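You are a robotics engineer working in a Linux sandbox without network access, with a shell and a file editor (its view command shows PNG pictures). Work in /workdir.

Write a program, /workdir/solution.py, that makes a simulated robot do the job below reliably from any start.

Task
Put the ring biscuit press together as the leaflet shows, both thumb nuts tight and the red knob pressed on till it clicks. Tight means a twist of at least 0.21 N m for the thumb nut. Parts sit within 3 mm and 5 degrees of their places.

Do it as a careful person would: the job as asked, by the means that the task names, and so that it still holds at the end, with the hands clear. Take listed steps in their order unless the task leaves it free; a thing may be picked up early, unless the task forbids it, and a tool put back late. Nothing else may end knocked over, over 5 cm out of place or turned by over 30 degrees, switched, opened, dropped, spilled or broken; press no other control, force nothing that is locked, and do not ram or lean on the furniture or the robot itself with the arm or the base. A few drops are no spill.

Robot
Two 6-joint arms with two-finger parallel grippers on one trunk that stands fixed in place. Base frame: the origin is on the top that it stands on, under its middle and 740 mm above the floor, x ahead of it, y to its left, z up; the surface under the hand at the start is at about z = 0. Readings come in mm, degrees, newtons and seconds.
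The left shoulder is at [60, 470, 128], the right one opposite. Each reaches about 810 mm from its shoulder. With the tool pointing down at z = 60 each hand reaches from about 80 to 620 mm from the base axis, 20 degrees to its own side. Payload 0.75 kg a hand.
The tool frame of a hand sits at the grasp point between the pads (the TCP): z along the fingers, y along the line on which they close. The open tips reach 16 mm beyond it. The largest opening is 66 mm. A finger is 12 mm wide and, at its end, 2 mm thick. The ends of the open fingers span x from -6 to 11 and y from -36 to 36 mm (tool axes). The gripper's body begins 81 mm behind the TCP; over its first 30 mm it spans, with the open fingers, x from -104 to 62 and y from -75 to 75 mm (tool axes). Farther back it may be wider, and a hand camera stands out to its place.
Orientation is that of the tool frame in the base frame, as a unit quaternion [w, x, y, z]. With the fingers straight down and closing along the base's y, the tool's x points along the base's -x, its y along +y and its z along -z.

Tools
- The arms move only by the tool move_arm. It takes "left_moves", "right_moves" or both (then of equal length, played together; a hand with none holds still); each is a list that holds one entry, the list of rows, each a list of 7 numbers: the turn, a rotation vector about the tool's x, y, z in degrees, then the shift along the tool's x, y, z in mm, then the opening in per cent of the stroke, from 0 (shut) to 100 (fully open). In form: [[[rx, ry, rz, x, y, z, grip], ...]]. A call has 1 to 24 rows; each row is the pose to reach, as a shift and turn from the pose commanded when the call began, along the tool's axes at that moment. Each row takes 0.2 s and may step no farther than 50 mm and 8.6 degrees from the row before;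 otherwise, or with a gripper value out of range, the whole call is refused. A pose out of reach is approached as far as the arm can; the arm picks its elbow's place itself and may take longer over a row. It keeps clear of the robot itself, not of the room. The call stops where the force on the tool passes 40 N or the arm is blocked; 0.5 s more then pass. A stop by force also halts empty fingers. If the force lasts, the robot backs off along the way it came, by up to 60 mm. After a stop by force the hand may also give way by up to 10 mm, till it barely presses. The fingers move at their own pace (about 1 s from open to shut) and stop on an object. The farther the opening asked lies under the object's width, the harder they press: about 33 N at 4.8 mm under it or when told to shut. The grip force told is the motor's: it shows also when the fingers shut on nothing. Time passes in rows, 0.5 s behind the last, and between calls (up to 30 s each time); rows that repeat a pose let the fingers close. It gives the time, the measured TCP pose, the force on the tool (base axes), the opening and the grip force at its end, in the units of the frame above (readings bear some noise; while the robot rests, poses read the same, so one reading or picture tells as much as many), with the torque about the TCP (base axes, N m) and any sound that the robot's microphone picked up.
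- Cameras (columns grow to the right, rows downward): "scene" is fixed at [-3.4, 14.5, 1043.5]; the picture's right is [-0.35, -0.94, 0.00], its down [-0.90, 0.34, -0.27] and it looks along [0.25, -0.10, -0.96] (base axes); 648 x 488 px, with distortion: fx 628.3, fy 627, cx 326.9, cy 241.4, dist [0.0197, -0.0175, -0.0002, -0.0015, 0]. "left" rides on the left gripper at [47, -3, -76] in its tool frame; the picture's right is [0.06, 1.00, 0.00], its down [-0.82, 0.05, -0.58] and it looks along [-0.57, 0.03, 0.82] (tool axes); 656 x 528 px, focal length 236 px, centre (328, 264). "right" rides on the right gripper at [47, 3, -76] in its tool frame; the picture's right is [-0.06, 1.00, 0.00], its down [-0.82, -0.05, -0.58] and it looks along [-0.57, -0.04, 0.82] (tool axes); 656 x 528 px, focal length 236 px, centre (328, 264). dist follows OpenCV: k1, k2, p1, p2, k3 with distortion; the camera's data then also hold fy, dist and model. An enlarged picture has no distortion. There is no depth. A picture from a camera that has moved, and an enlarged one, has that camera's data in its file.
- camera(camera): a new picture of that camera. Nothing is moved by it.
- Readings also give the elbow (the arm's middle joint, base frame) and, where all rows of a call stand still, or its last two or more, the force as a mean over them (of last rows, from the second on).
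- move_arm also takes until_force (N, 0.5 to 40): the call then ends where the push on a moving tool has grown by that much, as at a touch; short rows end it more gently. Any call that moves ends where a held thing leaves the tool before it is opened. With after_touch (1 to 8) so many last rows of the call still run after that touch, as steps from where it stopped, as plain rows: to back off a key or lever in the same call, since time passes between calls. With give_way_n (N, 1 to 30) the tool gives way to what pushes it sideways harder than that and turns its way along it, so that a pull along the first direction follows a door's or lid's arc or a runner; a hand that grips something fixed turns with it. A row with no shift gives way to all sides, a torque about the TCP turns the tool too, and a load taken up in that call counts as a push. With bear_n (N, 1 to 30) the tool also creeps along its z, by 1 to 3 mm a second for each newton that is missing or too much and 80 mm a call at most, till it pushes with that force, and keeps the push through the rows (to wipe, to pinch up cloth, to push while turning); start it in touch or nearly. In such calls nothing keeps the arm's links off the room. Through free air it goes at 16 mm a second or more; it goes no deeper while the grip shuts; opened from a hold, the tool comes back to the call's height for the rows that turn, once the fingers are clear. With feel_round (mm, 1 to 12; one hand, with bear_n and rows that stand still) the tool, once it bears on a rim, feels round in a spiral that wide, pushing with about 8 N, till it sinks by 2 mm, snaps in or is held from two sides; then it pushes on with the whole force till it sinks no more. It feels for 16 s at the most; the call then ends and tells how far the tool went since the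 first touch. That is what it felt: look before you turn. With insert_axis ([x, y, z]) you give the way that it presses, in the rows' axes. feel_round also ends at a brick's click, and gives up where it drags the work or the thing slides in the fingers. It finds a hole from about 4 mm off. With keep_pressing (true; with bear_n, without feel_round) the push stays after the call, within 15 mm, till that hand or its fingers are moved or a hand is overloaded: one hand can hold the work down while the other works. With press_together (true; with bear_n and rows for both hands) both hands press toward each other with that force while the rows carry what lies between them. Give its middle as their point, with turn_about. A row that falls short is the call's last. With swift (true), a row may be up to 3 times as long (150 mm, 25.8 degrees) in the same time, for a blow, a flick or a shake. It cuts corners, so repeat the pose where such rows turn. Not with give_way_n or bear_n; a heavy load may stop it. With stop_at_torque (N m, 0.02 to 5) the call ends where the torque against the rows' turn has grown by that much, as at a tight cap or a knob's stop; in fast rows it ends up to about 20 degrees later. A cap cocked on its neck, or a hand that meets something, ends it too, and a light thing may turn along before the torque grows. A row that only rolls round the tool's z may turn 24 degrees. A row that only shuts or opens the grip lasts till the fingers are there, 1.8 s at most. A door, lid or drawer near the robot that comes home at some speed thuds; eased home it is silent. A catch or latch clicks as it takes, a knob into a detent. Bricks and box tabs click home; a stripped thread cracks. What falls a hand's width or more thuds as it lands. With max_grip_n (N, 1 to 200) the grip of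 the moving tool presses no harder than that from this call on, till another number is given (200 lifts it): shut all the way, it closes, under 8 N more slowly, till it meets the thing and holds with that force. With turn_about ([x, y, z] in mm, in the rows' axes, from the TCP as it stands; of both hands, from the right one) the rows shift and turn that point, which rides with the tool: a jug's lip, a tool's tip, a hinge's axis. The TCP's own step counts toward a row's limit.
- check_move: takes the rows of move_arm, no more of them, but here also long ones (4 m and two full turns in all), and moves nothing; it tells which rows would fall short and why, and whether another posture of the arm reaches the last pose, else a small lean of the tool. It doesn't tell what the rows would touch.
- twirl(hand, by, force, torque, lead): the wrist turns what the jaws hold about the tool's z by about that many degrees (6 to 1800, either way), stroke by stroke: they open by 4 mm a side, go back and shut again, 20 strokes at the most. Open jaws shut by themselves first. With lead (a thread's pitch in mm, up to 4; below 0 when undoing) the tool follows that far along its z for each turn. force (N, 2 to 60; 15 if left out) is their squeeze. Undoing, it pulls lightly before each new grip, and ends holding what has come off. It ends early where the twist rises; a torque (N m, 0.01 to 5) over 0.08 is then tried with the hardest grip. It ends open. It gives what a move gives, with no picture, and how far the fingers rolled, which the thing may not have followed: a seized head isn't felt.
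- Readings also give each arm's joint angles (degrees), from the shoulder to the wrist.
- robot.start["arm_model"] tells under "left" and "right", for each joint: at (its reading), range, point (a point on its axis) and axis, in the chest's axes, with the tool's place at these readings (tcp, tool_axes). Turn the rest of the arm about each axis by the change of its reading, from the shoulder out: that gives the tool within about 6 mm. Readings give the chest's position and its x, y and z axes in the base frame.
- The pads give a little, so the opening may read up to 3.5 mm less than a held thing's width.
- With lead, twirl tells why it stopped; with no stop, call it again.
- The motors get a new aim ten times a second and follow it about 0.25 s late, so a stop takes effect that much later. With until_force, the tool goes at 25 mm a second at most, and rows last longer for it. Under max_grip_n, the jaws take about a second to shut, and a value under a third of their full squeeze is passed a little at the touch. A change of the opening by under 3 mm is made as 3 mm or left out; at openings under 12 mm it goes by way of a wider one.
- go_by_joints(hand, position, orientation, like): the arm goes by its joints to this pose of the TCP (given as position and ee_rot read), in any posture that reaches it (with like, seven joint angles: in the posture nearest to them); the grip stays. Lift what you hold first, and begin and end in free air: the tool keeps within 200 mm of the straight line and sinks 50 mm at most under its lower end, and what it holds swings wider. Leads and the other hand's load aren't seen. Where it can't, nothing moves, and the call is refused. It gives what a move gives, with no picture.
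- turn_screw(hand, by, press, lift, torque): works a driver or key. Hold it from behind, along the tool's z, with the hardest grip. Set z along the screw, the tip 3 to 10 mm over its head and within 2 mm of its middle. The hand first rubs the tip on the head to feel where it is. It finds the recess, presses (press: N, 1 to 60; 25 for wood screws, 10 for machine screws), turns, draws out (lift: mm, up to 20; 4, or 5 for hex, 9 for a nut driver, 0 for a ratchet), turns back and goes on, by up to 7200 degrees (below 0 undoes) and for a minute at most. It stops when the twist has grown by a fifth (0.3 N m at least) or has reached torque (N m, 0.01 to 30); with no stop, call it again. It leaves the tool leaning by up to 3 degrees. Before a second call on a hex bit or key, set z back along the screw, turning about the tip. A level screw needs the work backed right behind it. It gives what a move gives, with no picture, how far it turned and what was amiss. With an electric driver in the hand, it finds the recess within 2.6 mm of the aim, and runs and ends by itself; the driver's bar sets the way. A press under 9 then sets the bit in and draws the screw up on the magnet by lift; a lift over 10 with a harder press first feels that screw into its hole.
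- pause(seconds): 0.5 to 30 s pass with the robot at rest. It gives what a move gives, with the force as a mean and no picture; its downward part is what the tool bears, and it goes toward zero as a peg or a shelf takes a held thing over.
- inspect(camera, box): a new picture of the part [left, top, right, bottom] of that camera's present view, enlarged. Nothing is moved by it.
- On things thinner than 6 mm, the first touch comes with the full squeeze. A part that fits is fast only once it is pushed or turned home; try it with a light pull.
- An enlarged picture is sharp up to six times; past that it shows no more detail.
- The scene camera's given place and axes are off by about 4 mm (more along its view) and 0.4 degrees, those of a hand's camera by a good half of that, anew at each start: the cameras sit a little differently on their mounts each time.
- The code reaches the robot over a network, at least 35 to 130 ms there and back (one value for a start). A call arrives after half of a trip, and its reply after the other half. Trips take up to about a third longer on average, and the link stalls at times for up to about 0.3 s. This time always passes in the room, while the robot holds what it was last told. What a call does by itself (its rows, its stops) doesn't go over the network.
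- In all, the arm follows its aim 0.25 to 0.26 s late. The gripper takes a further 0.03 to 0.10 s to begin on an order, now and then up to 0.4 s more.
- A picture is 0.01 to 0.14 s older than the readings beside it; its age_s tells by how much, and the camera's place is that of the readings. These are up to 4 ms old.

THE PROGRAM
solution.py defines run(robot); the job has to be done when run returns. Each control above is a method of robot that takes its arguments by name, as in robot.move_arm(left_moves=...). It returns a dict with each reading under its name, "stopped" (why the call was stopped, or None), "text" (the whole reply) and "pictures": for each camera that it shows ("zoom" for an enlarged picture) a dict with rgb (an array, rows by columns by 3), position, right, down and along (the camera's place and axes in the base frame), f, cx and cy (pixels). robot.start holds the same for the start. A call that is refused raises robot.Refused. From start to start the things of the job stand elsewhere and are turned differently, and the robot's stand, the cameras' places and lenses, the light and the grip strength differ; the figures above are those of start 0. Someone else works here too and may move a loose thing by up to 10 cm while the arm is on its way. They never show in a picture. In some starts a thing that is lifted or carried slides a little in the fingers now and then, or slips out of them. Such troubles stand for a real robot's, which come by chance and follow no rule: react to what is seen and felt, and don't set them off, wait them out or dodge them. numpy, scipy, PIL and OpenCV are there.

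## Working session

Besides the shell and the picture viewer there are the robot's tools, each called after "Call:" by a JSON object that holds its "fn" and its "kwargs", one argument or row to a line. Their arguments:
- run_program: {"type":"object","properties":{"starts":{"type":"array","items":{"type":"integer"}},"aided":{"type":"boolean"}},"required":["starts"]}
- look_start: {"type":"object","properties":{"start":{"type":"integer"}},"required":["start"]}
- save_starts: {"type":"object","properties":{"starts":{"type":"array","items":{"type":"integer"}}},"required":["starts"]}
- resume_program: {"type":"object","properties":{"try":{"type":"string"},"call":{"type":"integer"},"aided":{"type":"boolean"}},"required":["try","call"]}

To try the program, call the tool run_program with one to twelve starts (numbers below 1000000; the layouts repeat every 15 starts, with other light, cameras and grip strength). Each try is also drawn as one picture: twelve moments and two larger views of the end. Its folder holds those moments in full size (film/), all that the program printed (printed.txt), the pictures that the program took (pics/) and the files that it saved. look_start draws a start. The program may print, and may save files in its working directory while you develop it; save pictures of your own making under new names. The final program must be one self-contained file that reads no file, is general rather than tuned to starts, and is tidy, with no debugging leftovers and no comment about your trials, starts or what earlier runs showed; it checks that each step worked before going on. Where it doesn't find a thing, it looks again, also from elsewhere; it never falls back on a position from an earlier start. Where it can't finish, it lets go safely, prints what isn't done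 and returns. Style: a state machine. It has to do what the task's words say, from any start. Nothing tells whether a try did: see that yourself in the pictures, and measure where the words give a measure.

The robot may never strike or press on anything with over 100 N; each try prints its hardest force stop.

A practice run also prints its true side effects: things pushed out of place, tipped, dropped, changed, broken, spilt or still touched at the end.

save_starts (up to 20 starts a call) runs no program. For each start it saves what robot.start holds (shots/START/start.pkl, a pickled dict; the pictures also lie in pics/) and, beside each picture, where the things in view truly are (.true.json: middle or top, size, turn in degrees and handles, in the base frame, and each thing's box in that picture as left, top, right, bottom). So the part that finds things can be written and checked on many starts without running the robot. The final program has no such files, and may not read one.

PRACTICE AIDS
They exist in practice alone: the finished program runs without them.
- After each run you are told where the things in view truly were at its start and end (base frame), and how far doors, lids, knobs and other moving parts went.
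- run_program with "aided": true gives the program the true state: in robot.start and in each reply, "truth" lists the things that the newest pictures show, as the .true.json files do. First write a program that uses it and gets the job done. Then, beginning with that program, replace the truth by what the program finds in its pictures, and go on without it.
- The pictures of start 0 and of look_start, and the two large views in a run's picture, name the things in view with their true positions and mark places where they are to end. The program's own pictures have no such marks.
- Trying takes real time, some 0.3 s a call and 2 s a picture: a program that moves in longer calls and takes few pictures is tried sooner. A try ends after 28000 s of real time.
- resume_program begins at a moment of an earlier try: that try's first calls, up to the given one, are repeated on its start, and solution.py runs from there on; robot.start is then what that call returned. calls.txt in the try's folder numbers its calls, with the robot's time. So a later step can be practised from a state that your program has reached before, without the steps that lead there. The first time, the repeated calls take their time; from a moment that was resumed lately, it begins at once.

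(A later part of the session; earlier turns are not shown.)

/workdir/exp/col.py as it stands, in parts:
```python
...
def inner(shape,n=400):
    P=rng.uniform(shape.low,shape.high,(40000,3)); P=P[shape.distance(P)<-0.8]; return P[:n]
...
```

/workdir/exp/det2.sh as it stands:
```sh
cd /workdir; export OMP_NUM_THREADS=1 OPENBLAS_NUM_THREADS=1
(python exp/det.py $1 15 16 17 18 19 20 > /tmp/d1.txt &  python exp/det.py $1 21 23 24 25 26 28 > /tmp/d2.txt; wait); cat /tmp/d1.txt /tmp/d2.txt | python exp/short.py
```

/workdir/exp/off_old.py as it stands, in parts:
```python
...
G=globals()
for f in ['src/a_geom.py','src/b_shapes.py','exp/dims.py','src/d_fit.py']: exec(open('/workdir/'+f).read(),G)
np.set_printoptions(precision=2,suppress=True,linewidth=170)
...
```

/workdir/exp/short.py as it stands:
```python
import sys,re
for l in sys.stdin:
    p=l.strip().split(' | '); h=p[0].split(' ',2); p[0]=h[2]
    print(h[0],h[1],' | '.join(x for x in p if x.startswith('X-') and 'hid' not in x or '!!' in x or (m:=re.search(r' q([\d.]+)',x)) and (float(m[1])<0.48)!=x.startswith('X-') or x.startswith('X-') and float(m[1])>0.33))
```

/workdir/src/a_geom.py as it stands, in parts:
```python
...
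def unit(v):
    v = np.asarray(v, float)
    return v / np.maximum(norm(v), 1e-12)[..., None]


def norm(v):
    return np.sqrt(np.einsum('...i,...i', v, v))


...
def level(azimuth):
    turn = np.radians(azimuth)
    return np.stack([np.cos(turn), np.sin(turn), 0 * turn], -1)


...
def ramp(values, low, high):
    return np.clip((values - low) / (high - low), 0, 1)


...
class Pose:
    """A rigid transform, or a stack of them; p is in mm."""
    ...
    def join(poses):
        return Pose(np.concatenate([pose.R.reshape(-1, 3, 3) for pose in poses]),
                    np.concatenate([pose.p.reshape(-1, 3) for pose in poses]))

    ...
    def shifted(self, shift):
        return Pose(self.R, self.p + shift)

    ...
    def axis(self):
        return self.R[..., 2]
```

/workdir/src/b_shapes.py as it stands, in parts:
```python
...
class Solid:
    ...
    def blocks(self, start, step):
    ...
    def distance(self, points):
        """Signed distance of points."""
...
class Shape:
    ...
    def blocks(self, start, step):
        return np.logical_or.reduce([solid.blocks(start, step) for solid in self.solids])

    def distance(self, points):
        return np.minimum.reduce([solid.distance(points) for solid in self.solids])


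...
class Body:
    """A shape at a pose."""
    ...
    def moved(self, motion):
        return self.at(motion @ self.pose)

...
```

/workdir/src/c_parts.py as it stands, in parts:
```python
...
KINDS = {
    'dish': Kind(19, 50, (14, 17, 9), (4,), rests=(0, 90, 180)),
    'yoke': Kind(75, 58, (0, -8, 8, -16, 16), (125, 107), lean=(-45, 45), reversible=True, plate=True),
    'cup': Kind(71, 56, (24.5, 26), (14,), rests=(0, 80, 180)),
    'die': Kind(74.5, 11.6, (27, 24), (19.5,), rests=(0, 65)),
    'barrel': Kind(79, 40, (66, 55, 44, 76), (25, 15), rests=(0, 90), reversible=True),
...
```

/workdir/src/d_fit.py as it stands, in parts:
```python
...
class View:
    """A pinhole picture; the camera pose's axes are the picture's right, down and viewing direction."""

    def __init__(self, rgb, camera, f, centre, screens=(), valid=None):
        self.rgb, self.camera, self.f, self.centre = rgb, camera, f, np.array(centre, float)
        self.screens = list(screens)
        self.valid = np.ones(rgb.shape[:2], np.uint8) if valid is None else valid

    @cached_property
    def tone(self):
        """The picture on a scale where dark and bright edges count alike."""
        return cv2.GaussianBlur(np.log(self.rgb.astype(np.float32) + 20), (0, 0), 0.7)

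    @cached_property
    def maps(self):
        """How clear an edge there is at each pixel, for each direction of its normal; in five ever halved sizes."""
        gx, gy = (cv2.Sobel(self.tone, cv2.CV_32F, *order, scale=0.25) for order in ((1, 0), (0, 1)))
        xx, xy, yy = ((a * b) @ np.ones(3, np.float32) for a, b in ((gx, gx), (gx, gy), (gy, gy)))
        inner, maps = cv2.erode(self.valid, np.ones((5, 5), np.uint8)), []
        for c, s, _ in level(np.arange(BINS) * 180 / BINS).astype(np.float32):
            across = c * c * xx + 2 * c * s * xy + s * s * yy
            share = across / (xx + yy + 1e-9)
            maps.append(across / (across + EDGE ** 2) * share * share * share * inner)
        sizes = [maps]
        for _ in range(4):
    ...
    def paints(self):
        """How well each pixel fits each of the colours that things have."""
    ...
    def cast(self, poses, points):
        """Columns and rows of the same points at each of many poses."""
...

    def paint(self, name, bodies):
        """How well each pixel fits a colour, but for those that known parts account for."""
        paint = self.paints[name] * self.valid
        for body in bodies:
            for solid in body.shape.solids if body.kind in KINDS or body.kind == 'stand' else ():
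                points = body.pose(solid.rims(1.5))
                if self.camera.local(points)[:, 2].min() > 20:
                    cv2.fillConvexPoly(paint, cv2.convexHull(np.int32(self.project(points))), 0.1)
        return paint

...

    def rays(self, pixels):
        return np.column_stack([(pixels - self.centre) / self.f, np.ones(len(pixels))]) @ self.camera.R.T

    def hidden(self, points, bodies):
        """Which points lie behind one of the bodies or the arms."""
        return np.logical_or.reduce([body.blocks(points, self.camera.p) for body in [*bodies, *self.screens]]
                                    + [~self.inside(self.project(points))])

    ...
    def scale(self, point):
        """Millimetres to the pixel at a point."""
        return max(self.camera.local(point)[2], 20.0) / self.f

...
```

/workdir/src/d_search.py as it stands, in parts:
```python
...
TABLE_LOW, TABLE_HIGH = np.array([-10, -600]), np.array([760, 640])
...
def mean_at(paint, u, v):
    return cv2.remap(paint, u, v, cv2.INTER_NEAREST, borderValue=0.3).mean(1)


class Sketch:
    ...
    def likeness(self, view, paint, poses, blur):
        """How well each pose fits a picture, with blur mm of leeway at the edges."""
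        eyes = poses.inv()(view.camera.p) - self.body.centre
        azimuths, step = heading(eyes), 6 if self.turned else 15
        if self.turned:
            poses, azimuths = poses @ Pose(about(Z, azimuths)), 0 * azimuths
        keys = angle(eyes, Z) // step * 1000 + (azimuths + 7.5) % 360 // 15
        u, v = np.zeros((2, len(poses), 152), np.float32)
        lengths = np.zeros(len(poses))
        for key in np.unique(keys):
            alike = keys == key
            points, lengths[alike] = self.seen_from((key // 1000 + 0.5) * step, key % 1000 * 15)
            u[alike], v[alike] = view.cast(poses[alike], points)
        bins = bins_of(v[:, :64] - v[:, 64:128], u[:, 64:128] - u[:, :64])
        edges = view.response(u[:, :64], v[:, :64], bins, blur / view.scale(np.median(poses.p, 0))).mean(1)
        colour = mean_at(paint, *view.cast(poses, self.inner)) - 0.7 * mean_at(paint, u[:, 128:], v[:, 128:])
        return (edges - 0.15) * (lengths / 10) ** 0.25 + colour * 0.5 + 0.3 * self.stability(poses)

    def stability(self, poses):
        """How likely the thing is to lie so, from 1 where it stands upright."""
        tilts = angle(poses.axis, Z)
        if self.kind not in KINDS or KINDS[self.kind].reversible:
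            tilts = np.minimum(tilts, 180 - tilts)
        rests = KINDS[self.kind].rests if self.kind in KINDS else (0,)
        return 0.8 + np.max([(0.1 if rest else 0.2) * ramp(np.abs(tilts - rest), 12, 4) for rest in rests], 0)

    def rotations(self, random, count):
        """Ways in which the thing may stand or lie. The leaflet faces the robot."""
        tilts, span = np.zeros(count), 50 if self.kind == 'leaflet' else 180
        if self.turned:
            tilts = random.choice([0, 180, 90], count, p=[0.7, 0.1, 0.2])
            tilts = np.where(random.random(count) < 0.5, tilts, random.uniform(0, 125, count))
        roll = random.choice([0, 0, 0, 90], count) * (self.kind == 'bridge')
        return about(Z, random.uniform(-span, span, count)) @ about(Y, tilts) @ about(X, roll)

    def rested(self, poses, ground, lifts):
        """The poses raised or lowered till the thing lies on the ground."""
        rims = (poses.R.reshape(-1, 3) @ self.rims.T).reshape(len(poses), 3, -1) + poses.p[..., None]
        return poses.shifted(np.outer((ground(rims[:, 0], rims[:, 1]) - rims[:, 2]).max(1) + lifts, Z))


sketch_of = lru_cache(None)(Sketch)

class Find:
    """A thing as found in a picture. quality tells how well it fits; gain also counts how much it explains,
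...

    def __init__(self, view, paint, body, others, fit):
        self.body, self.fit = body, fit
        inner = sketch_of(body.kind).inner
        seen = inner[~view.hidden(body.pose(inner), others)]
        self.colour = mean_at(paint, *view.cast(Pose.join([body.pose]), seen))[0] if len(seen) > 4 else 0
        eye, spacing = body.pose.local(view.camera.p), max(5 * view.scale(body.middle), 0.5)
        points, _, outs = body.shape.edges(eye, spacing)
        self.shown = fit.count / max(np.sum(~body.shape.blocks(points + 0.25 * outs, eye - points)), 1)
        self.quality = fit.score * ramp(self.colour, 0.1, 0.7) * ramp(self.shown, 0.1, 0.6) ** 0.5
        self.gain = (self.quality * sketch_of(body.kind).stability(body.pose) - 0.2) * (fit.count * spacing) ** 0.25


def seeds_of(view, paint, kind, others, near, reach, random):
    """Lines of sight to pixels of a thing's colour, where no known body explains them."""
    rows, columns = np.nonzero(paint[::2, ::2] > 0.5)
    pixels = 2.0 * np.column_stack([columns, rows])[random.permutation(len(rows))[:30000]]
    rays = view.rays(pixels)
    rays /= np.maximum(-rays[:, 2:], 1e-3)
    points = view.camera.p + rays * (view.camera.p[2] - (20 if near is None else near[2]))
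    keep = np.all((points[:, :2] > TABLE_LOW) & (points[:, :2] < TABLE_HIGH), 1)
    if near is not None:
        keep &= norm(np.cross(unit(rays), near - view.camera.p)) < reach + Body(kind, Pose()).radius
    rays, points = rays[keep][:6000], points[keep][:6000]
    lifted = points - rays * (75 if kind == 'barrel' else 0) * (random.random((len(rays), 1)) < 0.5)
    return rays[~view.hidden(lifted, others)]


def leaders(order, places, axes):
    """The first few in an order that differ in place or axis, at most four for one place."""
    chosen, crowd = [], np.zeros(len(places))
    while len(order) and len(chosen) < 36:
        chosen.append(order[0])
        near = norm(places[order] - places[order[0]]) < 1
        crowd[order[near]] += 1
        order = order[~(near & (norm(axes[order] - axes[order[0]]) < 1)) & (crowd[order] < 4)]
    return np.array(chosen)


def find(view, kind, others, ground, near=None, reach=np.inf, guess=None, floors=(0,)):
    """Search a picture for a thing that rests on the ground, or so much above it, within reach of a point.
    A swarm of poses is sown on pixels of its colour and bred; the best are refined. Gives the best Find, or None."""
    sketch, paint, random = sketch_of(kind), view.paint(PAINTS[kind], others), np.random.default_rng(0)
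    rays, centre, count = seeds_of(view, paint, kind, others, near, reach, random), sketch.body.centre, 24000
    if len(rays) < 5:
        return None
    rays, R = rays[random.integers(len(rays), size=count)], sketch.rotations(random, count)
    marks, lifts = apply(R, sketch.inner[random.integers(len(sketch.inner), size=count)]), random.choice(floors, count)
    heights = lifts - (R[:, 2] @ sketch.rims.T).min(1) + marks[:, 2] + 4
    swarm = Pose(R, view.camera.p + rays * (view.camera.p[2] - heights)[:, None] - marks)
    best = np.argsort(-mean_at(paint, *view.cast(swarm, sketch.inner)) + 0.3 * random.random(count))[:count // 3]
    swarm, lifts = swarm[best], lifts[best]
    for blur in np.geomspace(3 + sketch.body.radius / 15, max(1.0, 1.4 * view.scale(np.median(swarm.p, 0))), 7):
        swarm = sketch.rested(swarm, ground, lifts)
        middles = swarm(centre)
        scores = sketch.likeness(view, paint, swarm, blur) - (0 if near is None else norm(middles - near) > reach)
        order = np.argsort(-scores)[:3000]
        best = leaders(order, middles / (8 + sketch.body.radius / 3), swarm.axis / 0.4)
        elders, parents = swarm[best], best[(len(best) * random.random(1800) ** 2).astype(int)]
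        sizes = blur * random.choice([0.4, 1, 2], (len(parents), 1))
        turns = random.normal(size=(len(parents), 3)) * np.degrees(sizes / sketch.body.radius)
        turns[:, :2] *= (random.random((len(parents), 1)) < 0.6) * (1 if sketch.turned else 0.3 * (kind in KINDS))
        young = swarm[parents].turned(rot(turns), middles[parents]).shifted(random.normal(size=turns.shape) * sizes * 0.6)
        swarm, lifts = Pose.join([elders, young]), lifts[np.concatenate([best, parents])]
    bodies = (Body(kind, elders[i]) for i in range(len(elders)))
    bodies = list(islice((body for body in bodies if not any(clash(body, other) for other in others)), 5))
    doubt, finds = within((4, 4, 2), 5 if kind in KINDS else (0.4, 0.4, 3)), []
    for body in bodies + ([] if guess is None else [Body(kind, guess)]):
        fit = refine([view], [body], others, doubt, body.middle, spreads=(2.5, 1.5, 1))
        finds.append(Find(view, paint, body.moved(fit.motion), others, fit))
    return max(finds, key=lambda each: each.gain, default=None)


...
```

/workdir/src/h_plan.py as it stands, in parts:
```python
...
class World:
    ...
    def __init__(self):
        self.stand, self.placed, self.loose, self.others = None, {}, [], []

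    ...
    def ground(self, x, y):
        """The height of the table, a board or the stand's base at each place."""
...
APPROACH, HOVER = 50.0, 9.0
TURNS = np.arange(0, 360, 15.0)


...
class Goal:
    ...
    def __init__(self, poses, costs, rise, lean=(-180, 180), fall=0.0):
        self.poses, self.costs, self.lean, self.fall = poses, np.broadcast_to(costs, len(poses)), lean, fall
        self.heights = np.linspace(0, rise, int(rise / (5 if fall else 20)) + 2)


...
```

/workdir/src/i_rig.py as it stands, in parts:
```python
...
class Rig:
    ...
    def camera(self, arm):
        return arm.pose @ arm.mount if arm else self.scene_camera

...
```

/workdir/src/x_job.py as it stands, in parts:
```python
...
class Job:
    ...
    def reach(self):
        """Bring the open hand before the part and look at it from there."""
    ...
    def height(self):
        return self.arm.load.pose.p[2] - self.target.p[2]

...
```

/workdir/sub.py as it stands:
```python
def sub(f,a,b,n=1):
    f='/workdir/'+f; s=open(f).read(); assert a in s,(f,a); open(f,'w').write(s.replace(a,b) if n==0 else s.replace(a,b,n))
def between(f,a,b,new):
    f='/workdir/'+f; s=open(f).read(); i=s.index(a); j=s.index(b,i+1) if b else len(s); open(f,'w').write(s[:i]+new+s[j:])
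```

View /workdir/view/m.png

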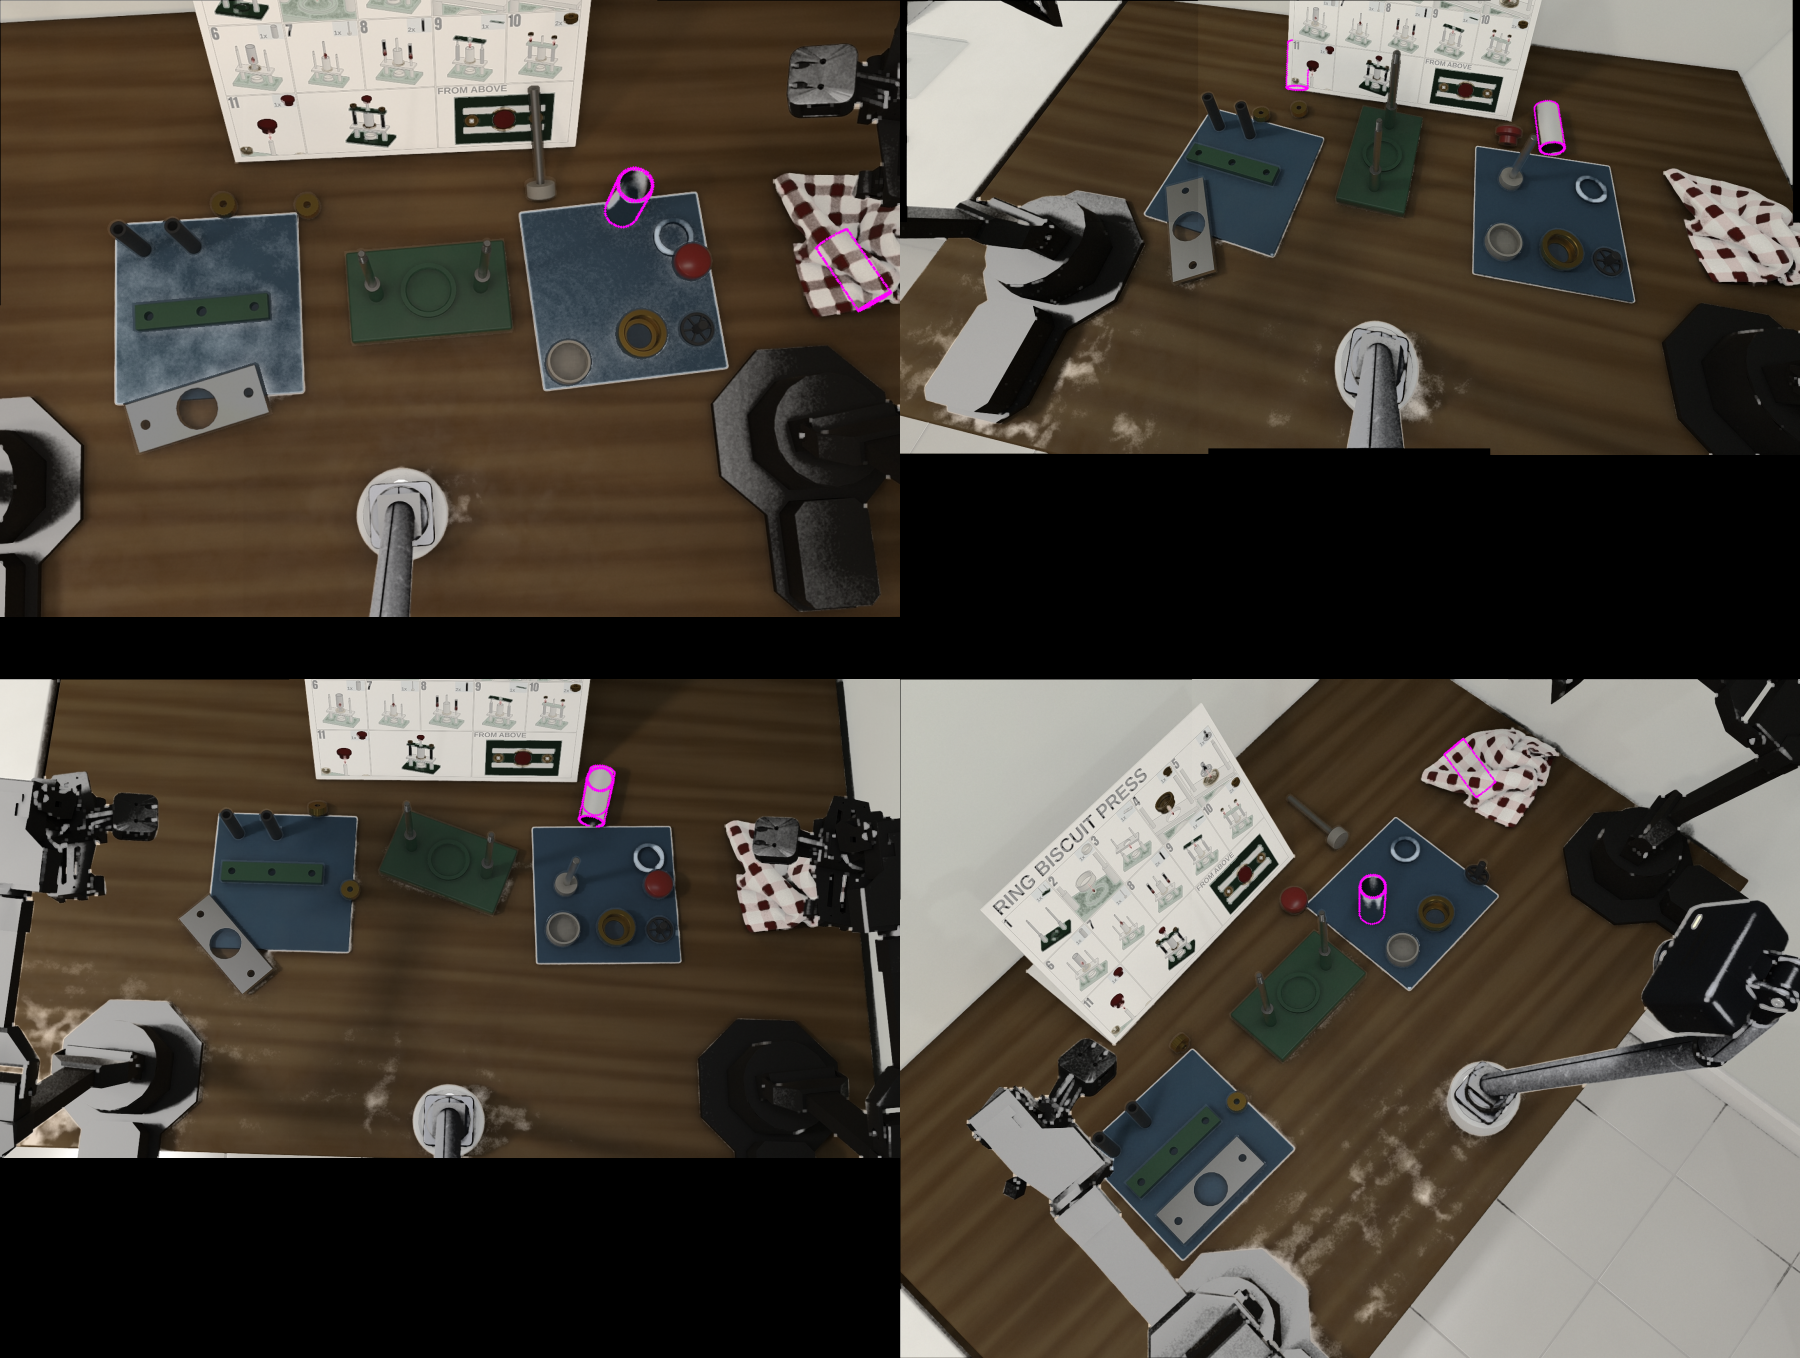

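```bash
cd /workdir && export OMP_NUM_THREADS=1 OPENBLAS_NUM_THREADS=1 && python - <<'E'
from sub import *
sub('src/d_fit.py',"""    def paint(self, name, bodies):""","""    @cached_property
    def open(self):
        \"\"\"Which pixels show the table top, or what stands on it, and no part of the robot.\"\"\"
        rows, columns = np.mgrid[4:self.valid.shape[0] + 4:8, 4:self.valid.shape[1] + 4:8]
        points = self.reach(np.column_stack([columns.ravel(), rows.ravel()]), 20)
        seen = ~np.logical_or.reduce([screen.blocks(points, self.camera.p) for screen in self.screens])
        return cv2.resize(seen.reshape(rows.shape).astype(np.float32), self.valid.shape[::-1]) * self.valid

    def paint(self, name, bodies):""")
sub('src/d_fit.py',"paint = self.paints[name] * self.valid","paint = self.paints[name] * self.open")
between('src/d_fit.py',"    def rays(self","    def hidden","""    def reach(self, pixels, height):
        \"\"\"Where the lines of sight through pixels come down to a height.\"\"\"
        rays = np.column_stack([(pixels - self.centre) / self.f, np.ones(len(pixels))]) @ self.camera.R.T
        return self.camera.p + rays * (self.camera.p[2] - height) / np.maximum(-rays[:, 2:], 1e-3)

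""")
between('src/d_search.py',"def seeds_of(","def leaders","""def seeds_of(view, contrast, kind, others, near, reach, random):
    \"\"\"Lines of sight, each 1 mm down, to pixels that stand out by a thing's colour.\"\"\"
    weights = np.maximum(contrast[::2, ::2], 0).ravel().astype(float) ** 3 + 1e-9
    rows, columns = np.divmod(random.choice(len(weights), 12000, p=weights / weights.sum()), contrast[0, ::2].size)
    points = view.reach(2.0 * np.column_stack([columns, rows]), 20)
    rays = (points - view.camera.p) / (view.camera.p[2] - 20)
    keep = np.all((points[:, :2] > TABLE_LOW) & (points[:, :2] < TABLE_HIGH), 1) & (contrast[2 * rows, 2 * columns] > 0.1)
    if near is not None:
        keep &= norm(np.cross(unit(rays), near - view.camera.p)) < reach + Body(kind, Pose()).radius
    lifted = points - rays * (75 if kind == 'barrel' else 0) * (random.random((len(rays), 1)) < 0.5)
    return rays[keep][~view.hidden(lifted[keep], others)]


""")
sub('src/d_search.py',"""    rays, centre, count = seeds_of(view, paint, kind,""","""    span = int(2 * sketch.body.radius / view.scale(np.array([300, 0, 0]) if near is None else near)) | 1
    contrast = paint - 0.8 * cv2.blur(paint, (span, span)) * (kind in KINDS)
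    rays, centre, count = seeds_of(view, contrast, kind,""")
sub('src/d_search.py',"-mean_at(paint, *view.cast(swarm, sketch.inner)) + 0.3","-mean_at(contrast, *view.cast(swarm, sketch.inner)) + 0.3")
E
bash exp/det2.sh scene
```

```text
15 19s X-board q0.76 s0.76 c0.71 v0.98 e23 t0/0 | X-die q0.43 s0.43 c0.95 v0.92 e132 t72/0 hid | X-barrel q0.58 s0.58 c0.88 v1.00 e188 t43/0 hid
16 17s board q0.43 s0.43 c0.80 v1.00 e6 t0/0
17 16s 
18 15s X-barrel q0.71 s0.71 c0.96 v0.86 e178 t51/90
19 18s knob q0.47 s0.47 c0.93 v0.93 e10 t5/19 | X-nut q0.62 s0.62 c1.00 v1.00 e8 t81/38 | X-nut q0.44 s0.52 c0.61 v0.90 e8 t94/46
20 16s X-dish q0.91 s0.91 c0.98 v1.00 e2 t178/0
21 20s X-board q0.00 s0.28 c0.00 v0.63 e71 t0/0 | X-yoke q0.39 s0.39 c0.73 v1.00 e804 t2/5 hid | X-sleeve q0.93 s0.93 c0.98 v0.82 e23 t1/0 | X-barrel q0.45 s0.45 c0.97 v1.00 e337 t26/0
23 20s X-nut q0.55 s0.55 c0.85 v0.92 e7 t4/37
24 16s board q0.46 s0.46 c0.78 v1.00 e15 t0/0
25 18s leaflet q0.42 s0.42 c0.74 v1.00 e15 t0/0 | X-sleeve q0.67 s0.67 c0.97 v1.00 e645 t34/0 | X-die q0.46 s0.46 c0.72 v1.00 e176 t3/21 | X-barrel q0.60 s0.60 c0.77 v1.00 e302 t56/0
26 16s leaflet q0.37 s0.37 c0.74 v0.69 e15 t0/0 | X-sleeve q0.71 s0.72 c0.80 v0.58 e13 t27/0 | nut:none!!
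28 15s 
```

```bash
cd /workdir && export OMP_NUM_THREADS=1 OPENBLAS_NUM_THREADS=1 && python - <<'E'
from sub import *
between('src/d_search.py',"        return (edges - 0.15) *","    def rotations","""        return (edges - 0.15) * (lengths / 10) ** 0.3 + colour * 0.5

""")
between('src/d_search.py',"    def rested(","sketch_of =","""    def rested(self, poses, ground, lifts, others):
        \"\"\"The poses raised or lowered till the thing lies on the ground, and how likely it is to stay so.\"\"\"
        rims = (poses.R.reshape(-1, 3) @ self.rims.T).reshape(len(poses), 3, -1) + poses.p[..., None]
        gaps = rims[:, 2] - ground(rims[:, 0], rims[:, 1])
        lowest = gaps.min(1)
        poses = poses.shifted(np.outer(lifts - lowest, Z))
        arms = rims[:, :2] - (poses(self.inner.mean(0) if self.kind != 'barrel' else self.body.centre))[:, :2, None]
        far = np.where(gaps < lowest[:, None] + 2.5, 0, 200)
        overhang = np.max([(way[0] * arms[:, 0] + way[1] * arms[:, 1] + far).min(1) for way in level(TURNS[::4])], 0)
        for other in others:
            if other.kind == 'leaflet':
                overhang[other.distance(poses(self.body.centre)) < self.body.radius * 0.7] = 0
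        upright = np.abs(poses.axis[:, 2]) if self.kind in ('barrel', 'sleeve') else poses.axis[:, 2]
        return poses, 0.75 + 0.15 * ramp(overhang, 6, 1) + 0.1 * ramp(upright, 0.97, 0.995)


""")
sub('src/d_search.py',"def __init__(self, view, paint, body, others, fit):","def __init__(self, view, paint, body, others, fit, odds):")
sub('src/d_search.py',"""(self.quality * sketch_of(body.kind).stability(body.pose) - 0.2) * (fit.count * spacing) ** 0.25""","""(self.quality * odds - 0.27) * (fit.count * spacing) ** 0.4""")
sub('src/d_search.py',"swarm = sketch.rested(swarm, ground, lifts)","swarm, odds = sketch.rested(swarm, ground, lifts, others)")
sub('src/d_search.py',"scores = sketch.likeness(view, paint, swarm, blur) - (0","scores = sketch.likeness(view, paint, swarm, blur) + 0.6 * odds\n        scores -= (0")
sub('src/d_search.py',"scores -= (0 if near is None else norm(middles - near) > reach)","scores -= 0 if near is None else norm(middles - near) > reach")
sub('src/d_search.py',"""        finds.append(Find(view, paint, body.moved(fit.motion), others, fit))""","""        body = body.moved(fit.motion)
        finds.append(Find(view, paint, body, others, fit, sketch.rested(Pose.join([body.pose]), ground, 0, others)[1][0]))""")
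sub('src/d_search.py',"others)), 5))","others)), 7))")
sub('src/h_plan.py',"TURNS = np.arange(0, 360, 15.0)\n","")
sub('src/a_geom.py',"SKEW =","TURNS = np.arange(0, 360, 15.0)\nSKEW =")
E
bash exp/det2.sh scene;  bash exp/det2.sh left_b;  bash exp/det2.sh right_b
```

```text
15 21s X-board q0.76 s0.76 c0.71 v0.98 e23 t0/0 | X-yoke q0.66 s0.66 c0.95 v0.90 e23 t3/0 | X-plunger q0.57 s0.57 c1.00 v0.65 e165 t102/84 | X-die q0.51 s0.51 c0.99 v0.92 e102 t68/0 hid | X-barrel q0.55 s0.55 c0.96 v1.00 e242 t41/0 hid
16 20s X-plunger q0.60 s0.60 c1.00 v0.67 e15 t87/56
17 18s 
18 18s 
19 19s X-nut q0.50 s0.50 c0.93 v0.90 e5 t5/38 | X-nut q0.43 s0.43 c0.73 v0.81 e6 t93/46
20 18s 
21 21s X-board q0.00 s0.41 c0.00 v0.72 e99 t0/0 | X-yoke q0.58 s0.58 c0.99 v0.78 e594 t2/5 hid | X-sleeve q0.92 s0.92 c0.96 v0.82 e23 t2/0
23 22s X-nut q0.58 s0.58 c0.84 v0.94 e7 t5/37
24 17s board q0.46 s0.46 c0.78 v1.00 e15 t0/0 | X-knob q0.66 s0.66 c0.99 v0.98 e16 t30/0
25 19s leaflet q0.42 s0.42 c0.74 v1.00 e15 t0/0 | X-sleeve q0.67 s0.74 c0.70 v0.51 e122 t8/0
26 17s leaflet q0.37 s0.37 c0.74 v0.69 e15 t0/0 | X-sleeve q0.74 s0.74 c0.97 v0.96 e641 t46/0 | X-die q0.65 s0.65 c0.82 v0.81 e2 t73/19 | nut:none!!
28 17s 
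15 17s X-dish q0.75 s0.75 c1.00 v1.00 e401 t69/0 hid | X-plunger q0.61 s0.63 c0.90 v0.57 e186 t110/84 hid | X-die q0.72 s0.72 c0.84 v0.60 e1001 t45/0 hid | X-barrel q0.47 s0.47 c0.90 v1.00 e175 t7/0 hid
16 13s X-dish q0.54 s0.54 c1.00 v0.96 e379 t134/0 hid | X-plunger q0.51 s0.51 c0.75 v0.61 e87 t42/56 hid | X-die q0.63 s0.84 c0.94 v0.38 e1005 t46/0 hid | X-barrel q0.44 s0.44 c1.00 v0.96 e429 t62/0 hid
17 13s X-plunger q0.38 s0.44 c0.62 v0.99 e385 t66/0 hid | X-sleeve q0.00 s0.00 c0.00 v0.00 e223 t5/0 | X-die q0.81 s0.98 c0.60 v0.98 e691 t73/0 hid | X-barrel q0.37 s0.37 c1.00 v0.76 e344 t56/0 hid
18 12s X-dish q0.77 s0.77 c1.00 v0.96 e250 t69/0 hid | X-plunger q0.46 s0.46 c0.72 v0.87 e199 t40/0 hid | X-sleeve q0.18 s0.64 c0.27 v0.93 e205 t9/0 | X-nut q0.42 s0.44 c0.81 v0.54 e6 t66/11 | X-barrel q0.61 s0.61 c0.91 v1.00 e441 t83/90 hid
19 12s X-dish q0.91 s0.91 c1.00 v0.82 e427 t97/0 hid | X-plunger q0.39 s0.49 c1.00 v0.41 e198 t112/0 hid | X-die q0.68 s0.75 c0.64 v0.72 e982 t42/0 hid | X-nut q0.57 s0.57 c1.00 v0.92 e1 t119/46 | X-nut q0.51 s0.51 c0.96 v0.96 e2 t129/38 | X-barrel q0.87 s0.87 c1.00 v0.81 e692 t66/88 hid
20 12s X-knob q0.57 s0.57 c0.76 v0.65 e3 t8/98 | X-dish q0.79 s0.79 c0.82 v1.00 e424 t120/0 hid | X-plunger q0.40 s0.45 c0.95 v0.50 e394 t64/0 hid
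21 16s cup q0.27 s0.47 c0.52 v0.42 e7 t8/0 hid | X-plunger q0.57 s0.57 c0.81 v1.00 e299 t34/0
23 11s knob:none!! | X-plunger q0.50 s0.59 c1.00 v0.46 e383 t51/96 hid | X-sleeve q0.62 s0.74 c0.94 v0.45 e230 t5/0 | X-nut q0.47 s0.47 c0.84 v0.76 e401 t41/0
24 13s X-sleeve q0.15 s0.76 c0.30 v0.28 e400 t4/0 | X-barrel q0.61 s0.61 c0.71 v0.79 e441 t61/90 hid
25 12s knob q0.33 s0.45 c0.64 v0.43 e4 t4/0 hid | X-plunger q0.35 s0.56 c0.47 v0.78 e485 t10/96 hid
26 11s yoke q0.27 s0.40 c1.00 v0.33 e4 t1/0 hid | X-dish q0.86 s0.86 c0.86 v0.91 e460 t79/0 hid | X-nut q0.57 s0.57 c0.87 v1.00 e2 t3/41 | X-barrel q0.50 s0.50 c0.84 v0.67 e165 t60/0
28 11s X-cup q0.34 s0.44 c0.57 v0.99 e505 t111/0 hid | X-dish q0.81 s0.81 c0.87 v1.00 e482 t121/0 hid | X-nut q0.00 s0.13 c0.00 v0.39 e357 t60/0 | X-nut q0.00 s0.13 c0.00 v0.39 e357 t60/0 | X-barrel q0.60 s0.60 c0.75 v0.99 e212 t56/52 hid
15 14s X-yoke q0.40 s0.40 c0.86 v0.70 e580 t2/0 hid | plunger q0.46 s0.46 c1.00 v1.00 e7 t80/84 | X-sleeve q0.74 s0.74 c1.00 v1.00 e487 t53/0 hid | X-sleeve q0.49 s0.49 c0.86 v1.00 e559 t33/0 hid | X-nut q0.00 s0.33 c0.00 v1.00 e236 t61/0 | X-nut q0.00 s0.33 c0.00 v1.00 e236 t61/0 | X-barrel q0.67 s0.67 c0.89 v1.00 e174 t40/0
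16 12s X-sleeve q0.62 s0.73 c0.60 v1.00 e605 t19/0 hid | X-sleeve q0.46 s0.63 c0.54 v0.71 e608 t27/0 hid | X-die q0.57 s0.57 c0.73 v0.94 e456 t30/0 | nut q0.24 s0.78 c0.41 v0.28 e1 t5/0 hid | nut q0.24 s0.78 c0.41 v0.28 e1 t5/0 hid
17 11s X-sleeve q0.54 s0.54 c0.80 v1.00 e616 t9/0 hid | X-sleeve q0.62 s0.63 c0.68 v0.68 e604 t14/0 hid | X-die q0.00 s0.00 c0.00 v0.00 e452 t96/0
18 13s X-sleeve q0.59 s0.59 c0.80 v1.00 e592 t15/0 hid | X-sleeve q0.44 s0.45 c0.69 v0.73 e602 t11/0 hid | X-die q0.46 s0.60 c0.56 v1.01 e177 t49/0 | X-barrel q0.64 s0.64 c0.88 v1.00 e86 t43/90
19 12s X-bridge q0.35 s0.52 c0.51 v0.64 e423 t87/0 hid | X-sleeve q0.55 s0.55 c0.89 v1.00 e642 t29/0 hid | X-sleeve q0.54 s0.54 c0.78 v1.00 e685 t31/0 hid | X-die q0.28 s0.75 c0.32 v1.04 e498 t47/0 | X-barrel q0.35 s0.35 c0.72 v0.92 e326 t5/88
20 12s X-cup q0.24 s0.29 c0.60 v0.96 e423 t81/0 | X-bridge q0.49 s0.61 c0.60 v0.57 e41 t1/0 hid | X-dish q0.74 s0.76 c0.68 v1.00 e404 t67/0 hid | X-sleeve q0.53 s0.65 c0.65 v0.50 e411 t6/0 hid | die q0.21 s0.74 c0.27 v1.00 e4 t9/0 | X-nut q0.18 s0.31 c0.45 v1.00 e417 t99/0
21 13s X-cup q0.31 s0.32 c0.69 v0.70 e449 t72/0 | X-bridge q0.65 s0.65 c0.81 v0.62 e626 t85/5 hid | X-sleeve q0.75 s0.75 c0.95 v1.01 e662 t18/0 hid | X-sleeve q0.52 s0.52 c0.74 v0.90 e649 t7/0 hid | X-die q0.25 s0.35 c0.55 v0.55 e516 t99/0 | X-nut q0.37 s0.37 c0.79 v0.96 e443 t89/0 | X-barrel q0.47 s0.60 c0.57 v1.00 e153 t13/0 hid
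23 11s X-plunger q0.59 s0.62 c0.68 v0.80 e216 t79/96 hid | X-sleeve q0.65 s0.65 c0.72 v1.00 e609 t12/0 | X-die q0.73 s0.79 c1.00 v0.52 e676 t89/0 | nut:none!!
24 11s X-sleeve q0.70 s0.70 c0.83 v0.87 e30 t89/0 | X-sleeve q0.75 s0.75 c0.98 v1.00 e498 t31/0 | nut q0.45 s0.60 c0.72 v0.39 e7 t54/44
25 12s X-cup q0.15 s0.36 c0.35 v0.96 e432 t107/0 | X-bridge q0.50 s0.58 c0.61 v1.00 e315 t89/0 hid | X-sleeve q0.65 s0.65 c0.99 v1.00 e634 t9/0 hid | X-die q0.91 s0.91 c0.79 v0.73 e520 t41/21 | X-nut q0.34 s0.36 c0.66 v1.00 e425 t98/0
26 13s X-bridge q0.36 s0.57 c0.47 v0.63 e517 t86/5 hid | X-dish q0.83 s0.83 c0.90 v1.00 e2 t178/0 | X-sleeve q0.68 s0.68 c0.91 v1.00 e469 t16/0 hid | X-sleeve q0.49 s0.49 c0.94 v1.00 e632 t10/0 hid | X-nut q0.05 s0.29 c0.19 v0.97 e427 t106/41
28 12s X-knob q0.67 s0.67 c0.97 v1.00 e4 t45/0 | cup q0.34 s0.77 c0.37 v0.99 e2 t1/0 | X-dish q0.69 s0.69 c0.82 v1.00 e320 t117/0 hid | X-sleeve q0.64 s0.64 c0.87 v1.00 e652 t13/0 hid | X-sleeve q0.53 s0.56 c0.66 v0.89 e651 t9/0 hid | X-die q0.23 s0.56 c0.36 v0.53 e11 t167/0 | X-nut q0.00 s0.00 c0.00 v0.00 e808 t5/0 | X-barrel q0.38 s0.38 c0.98 v0.96 e72 t7/52 hid
```

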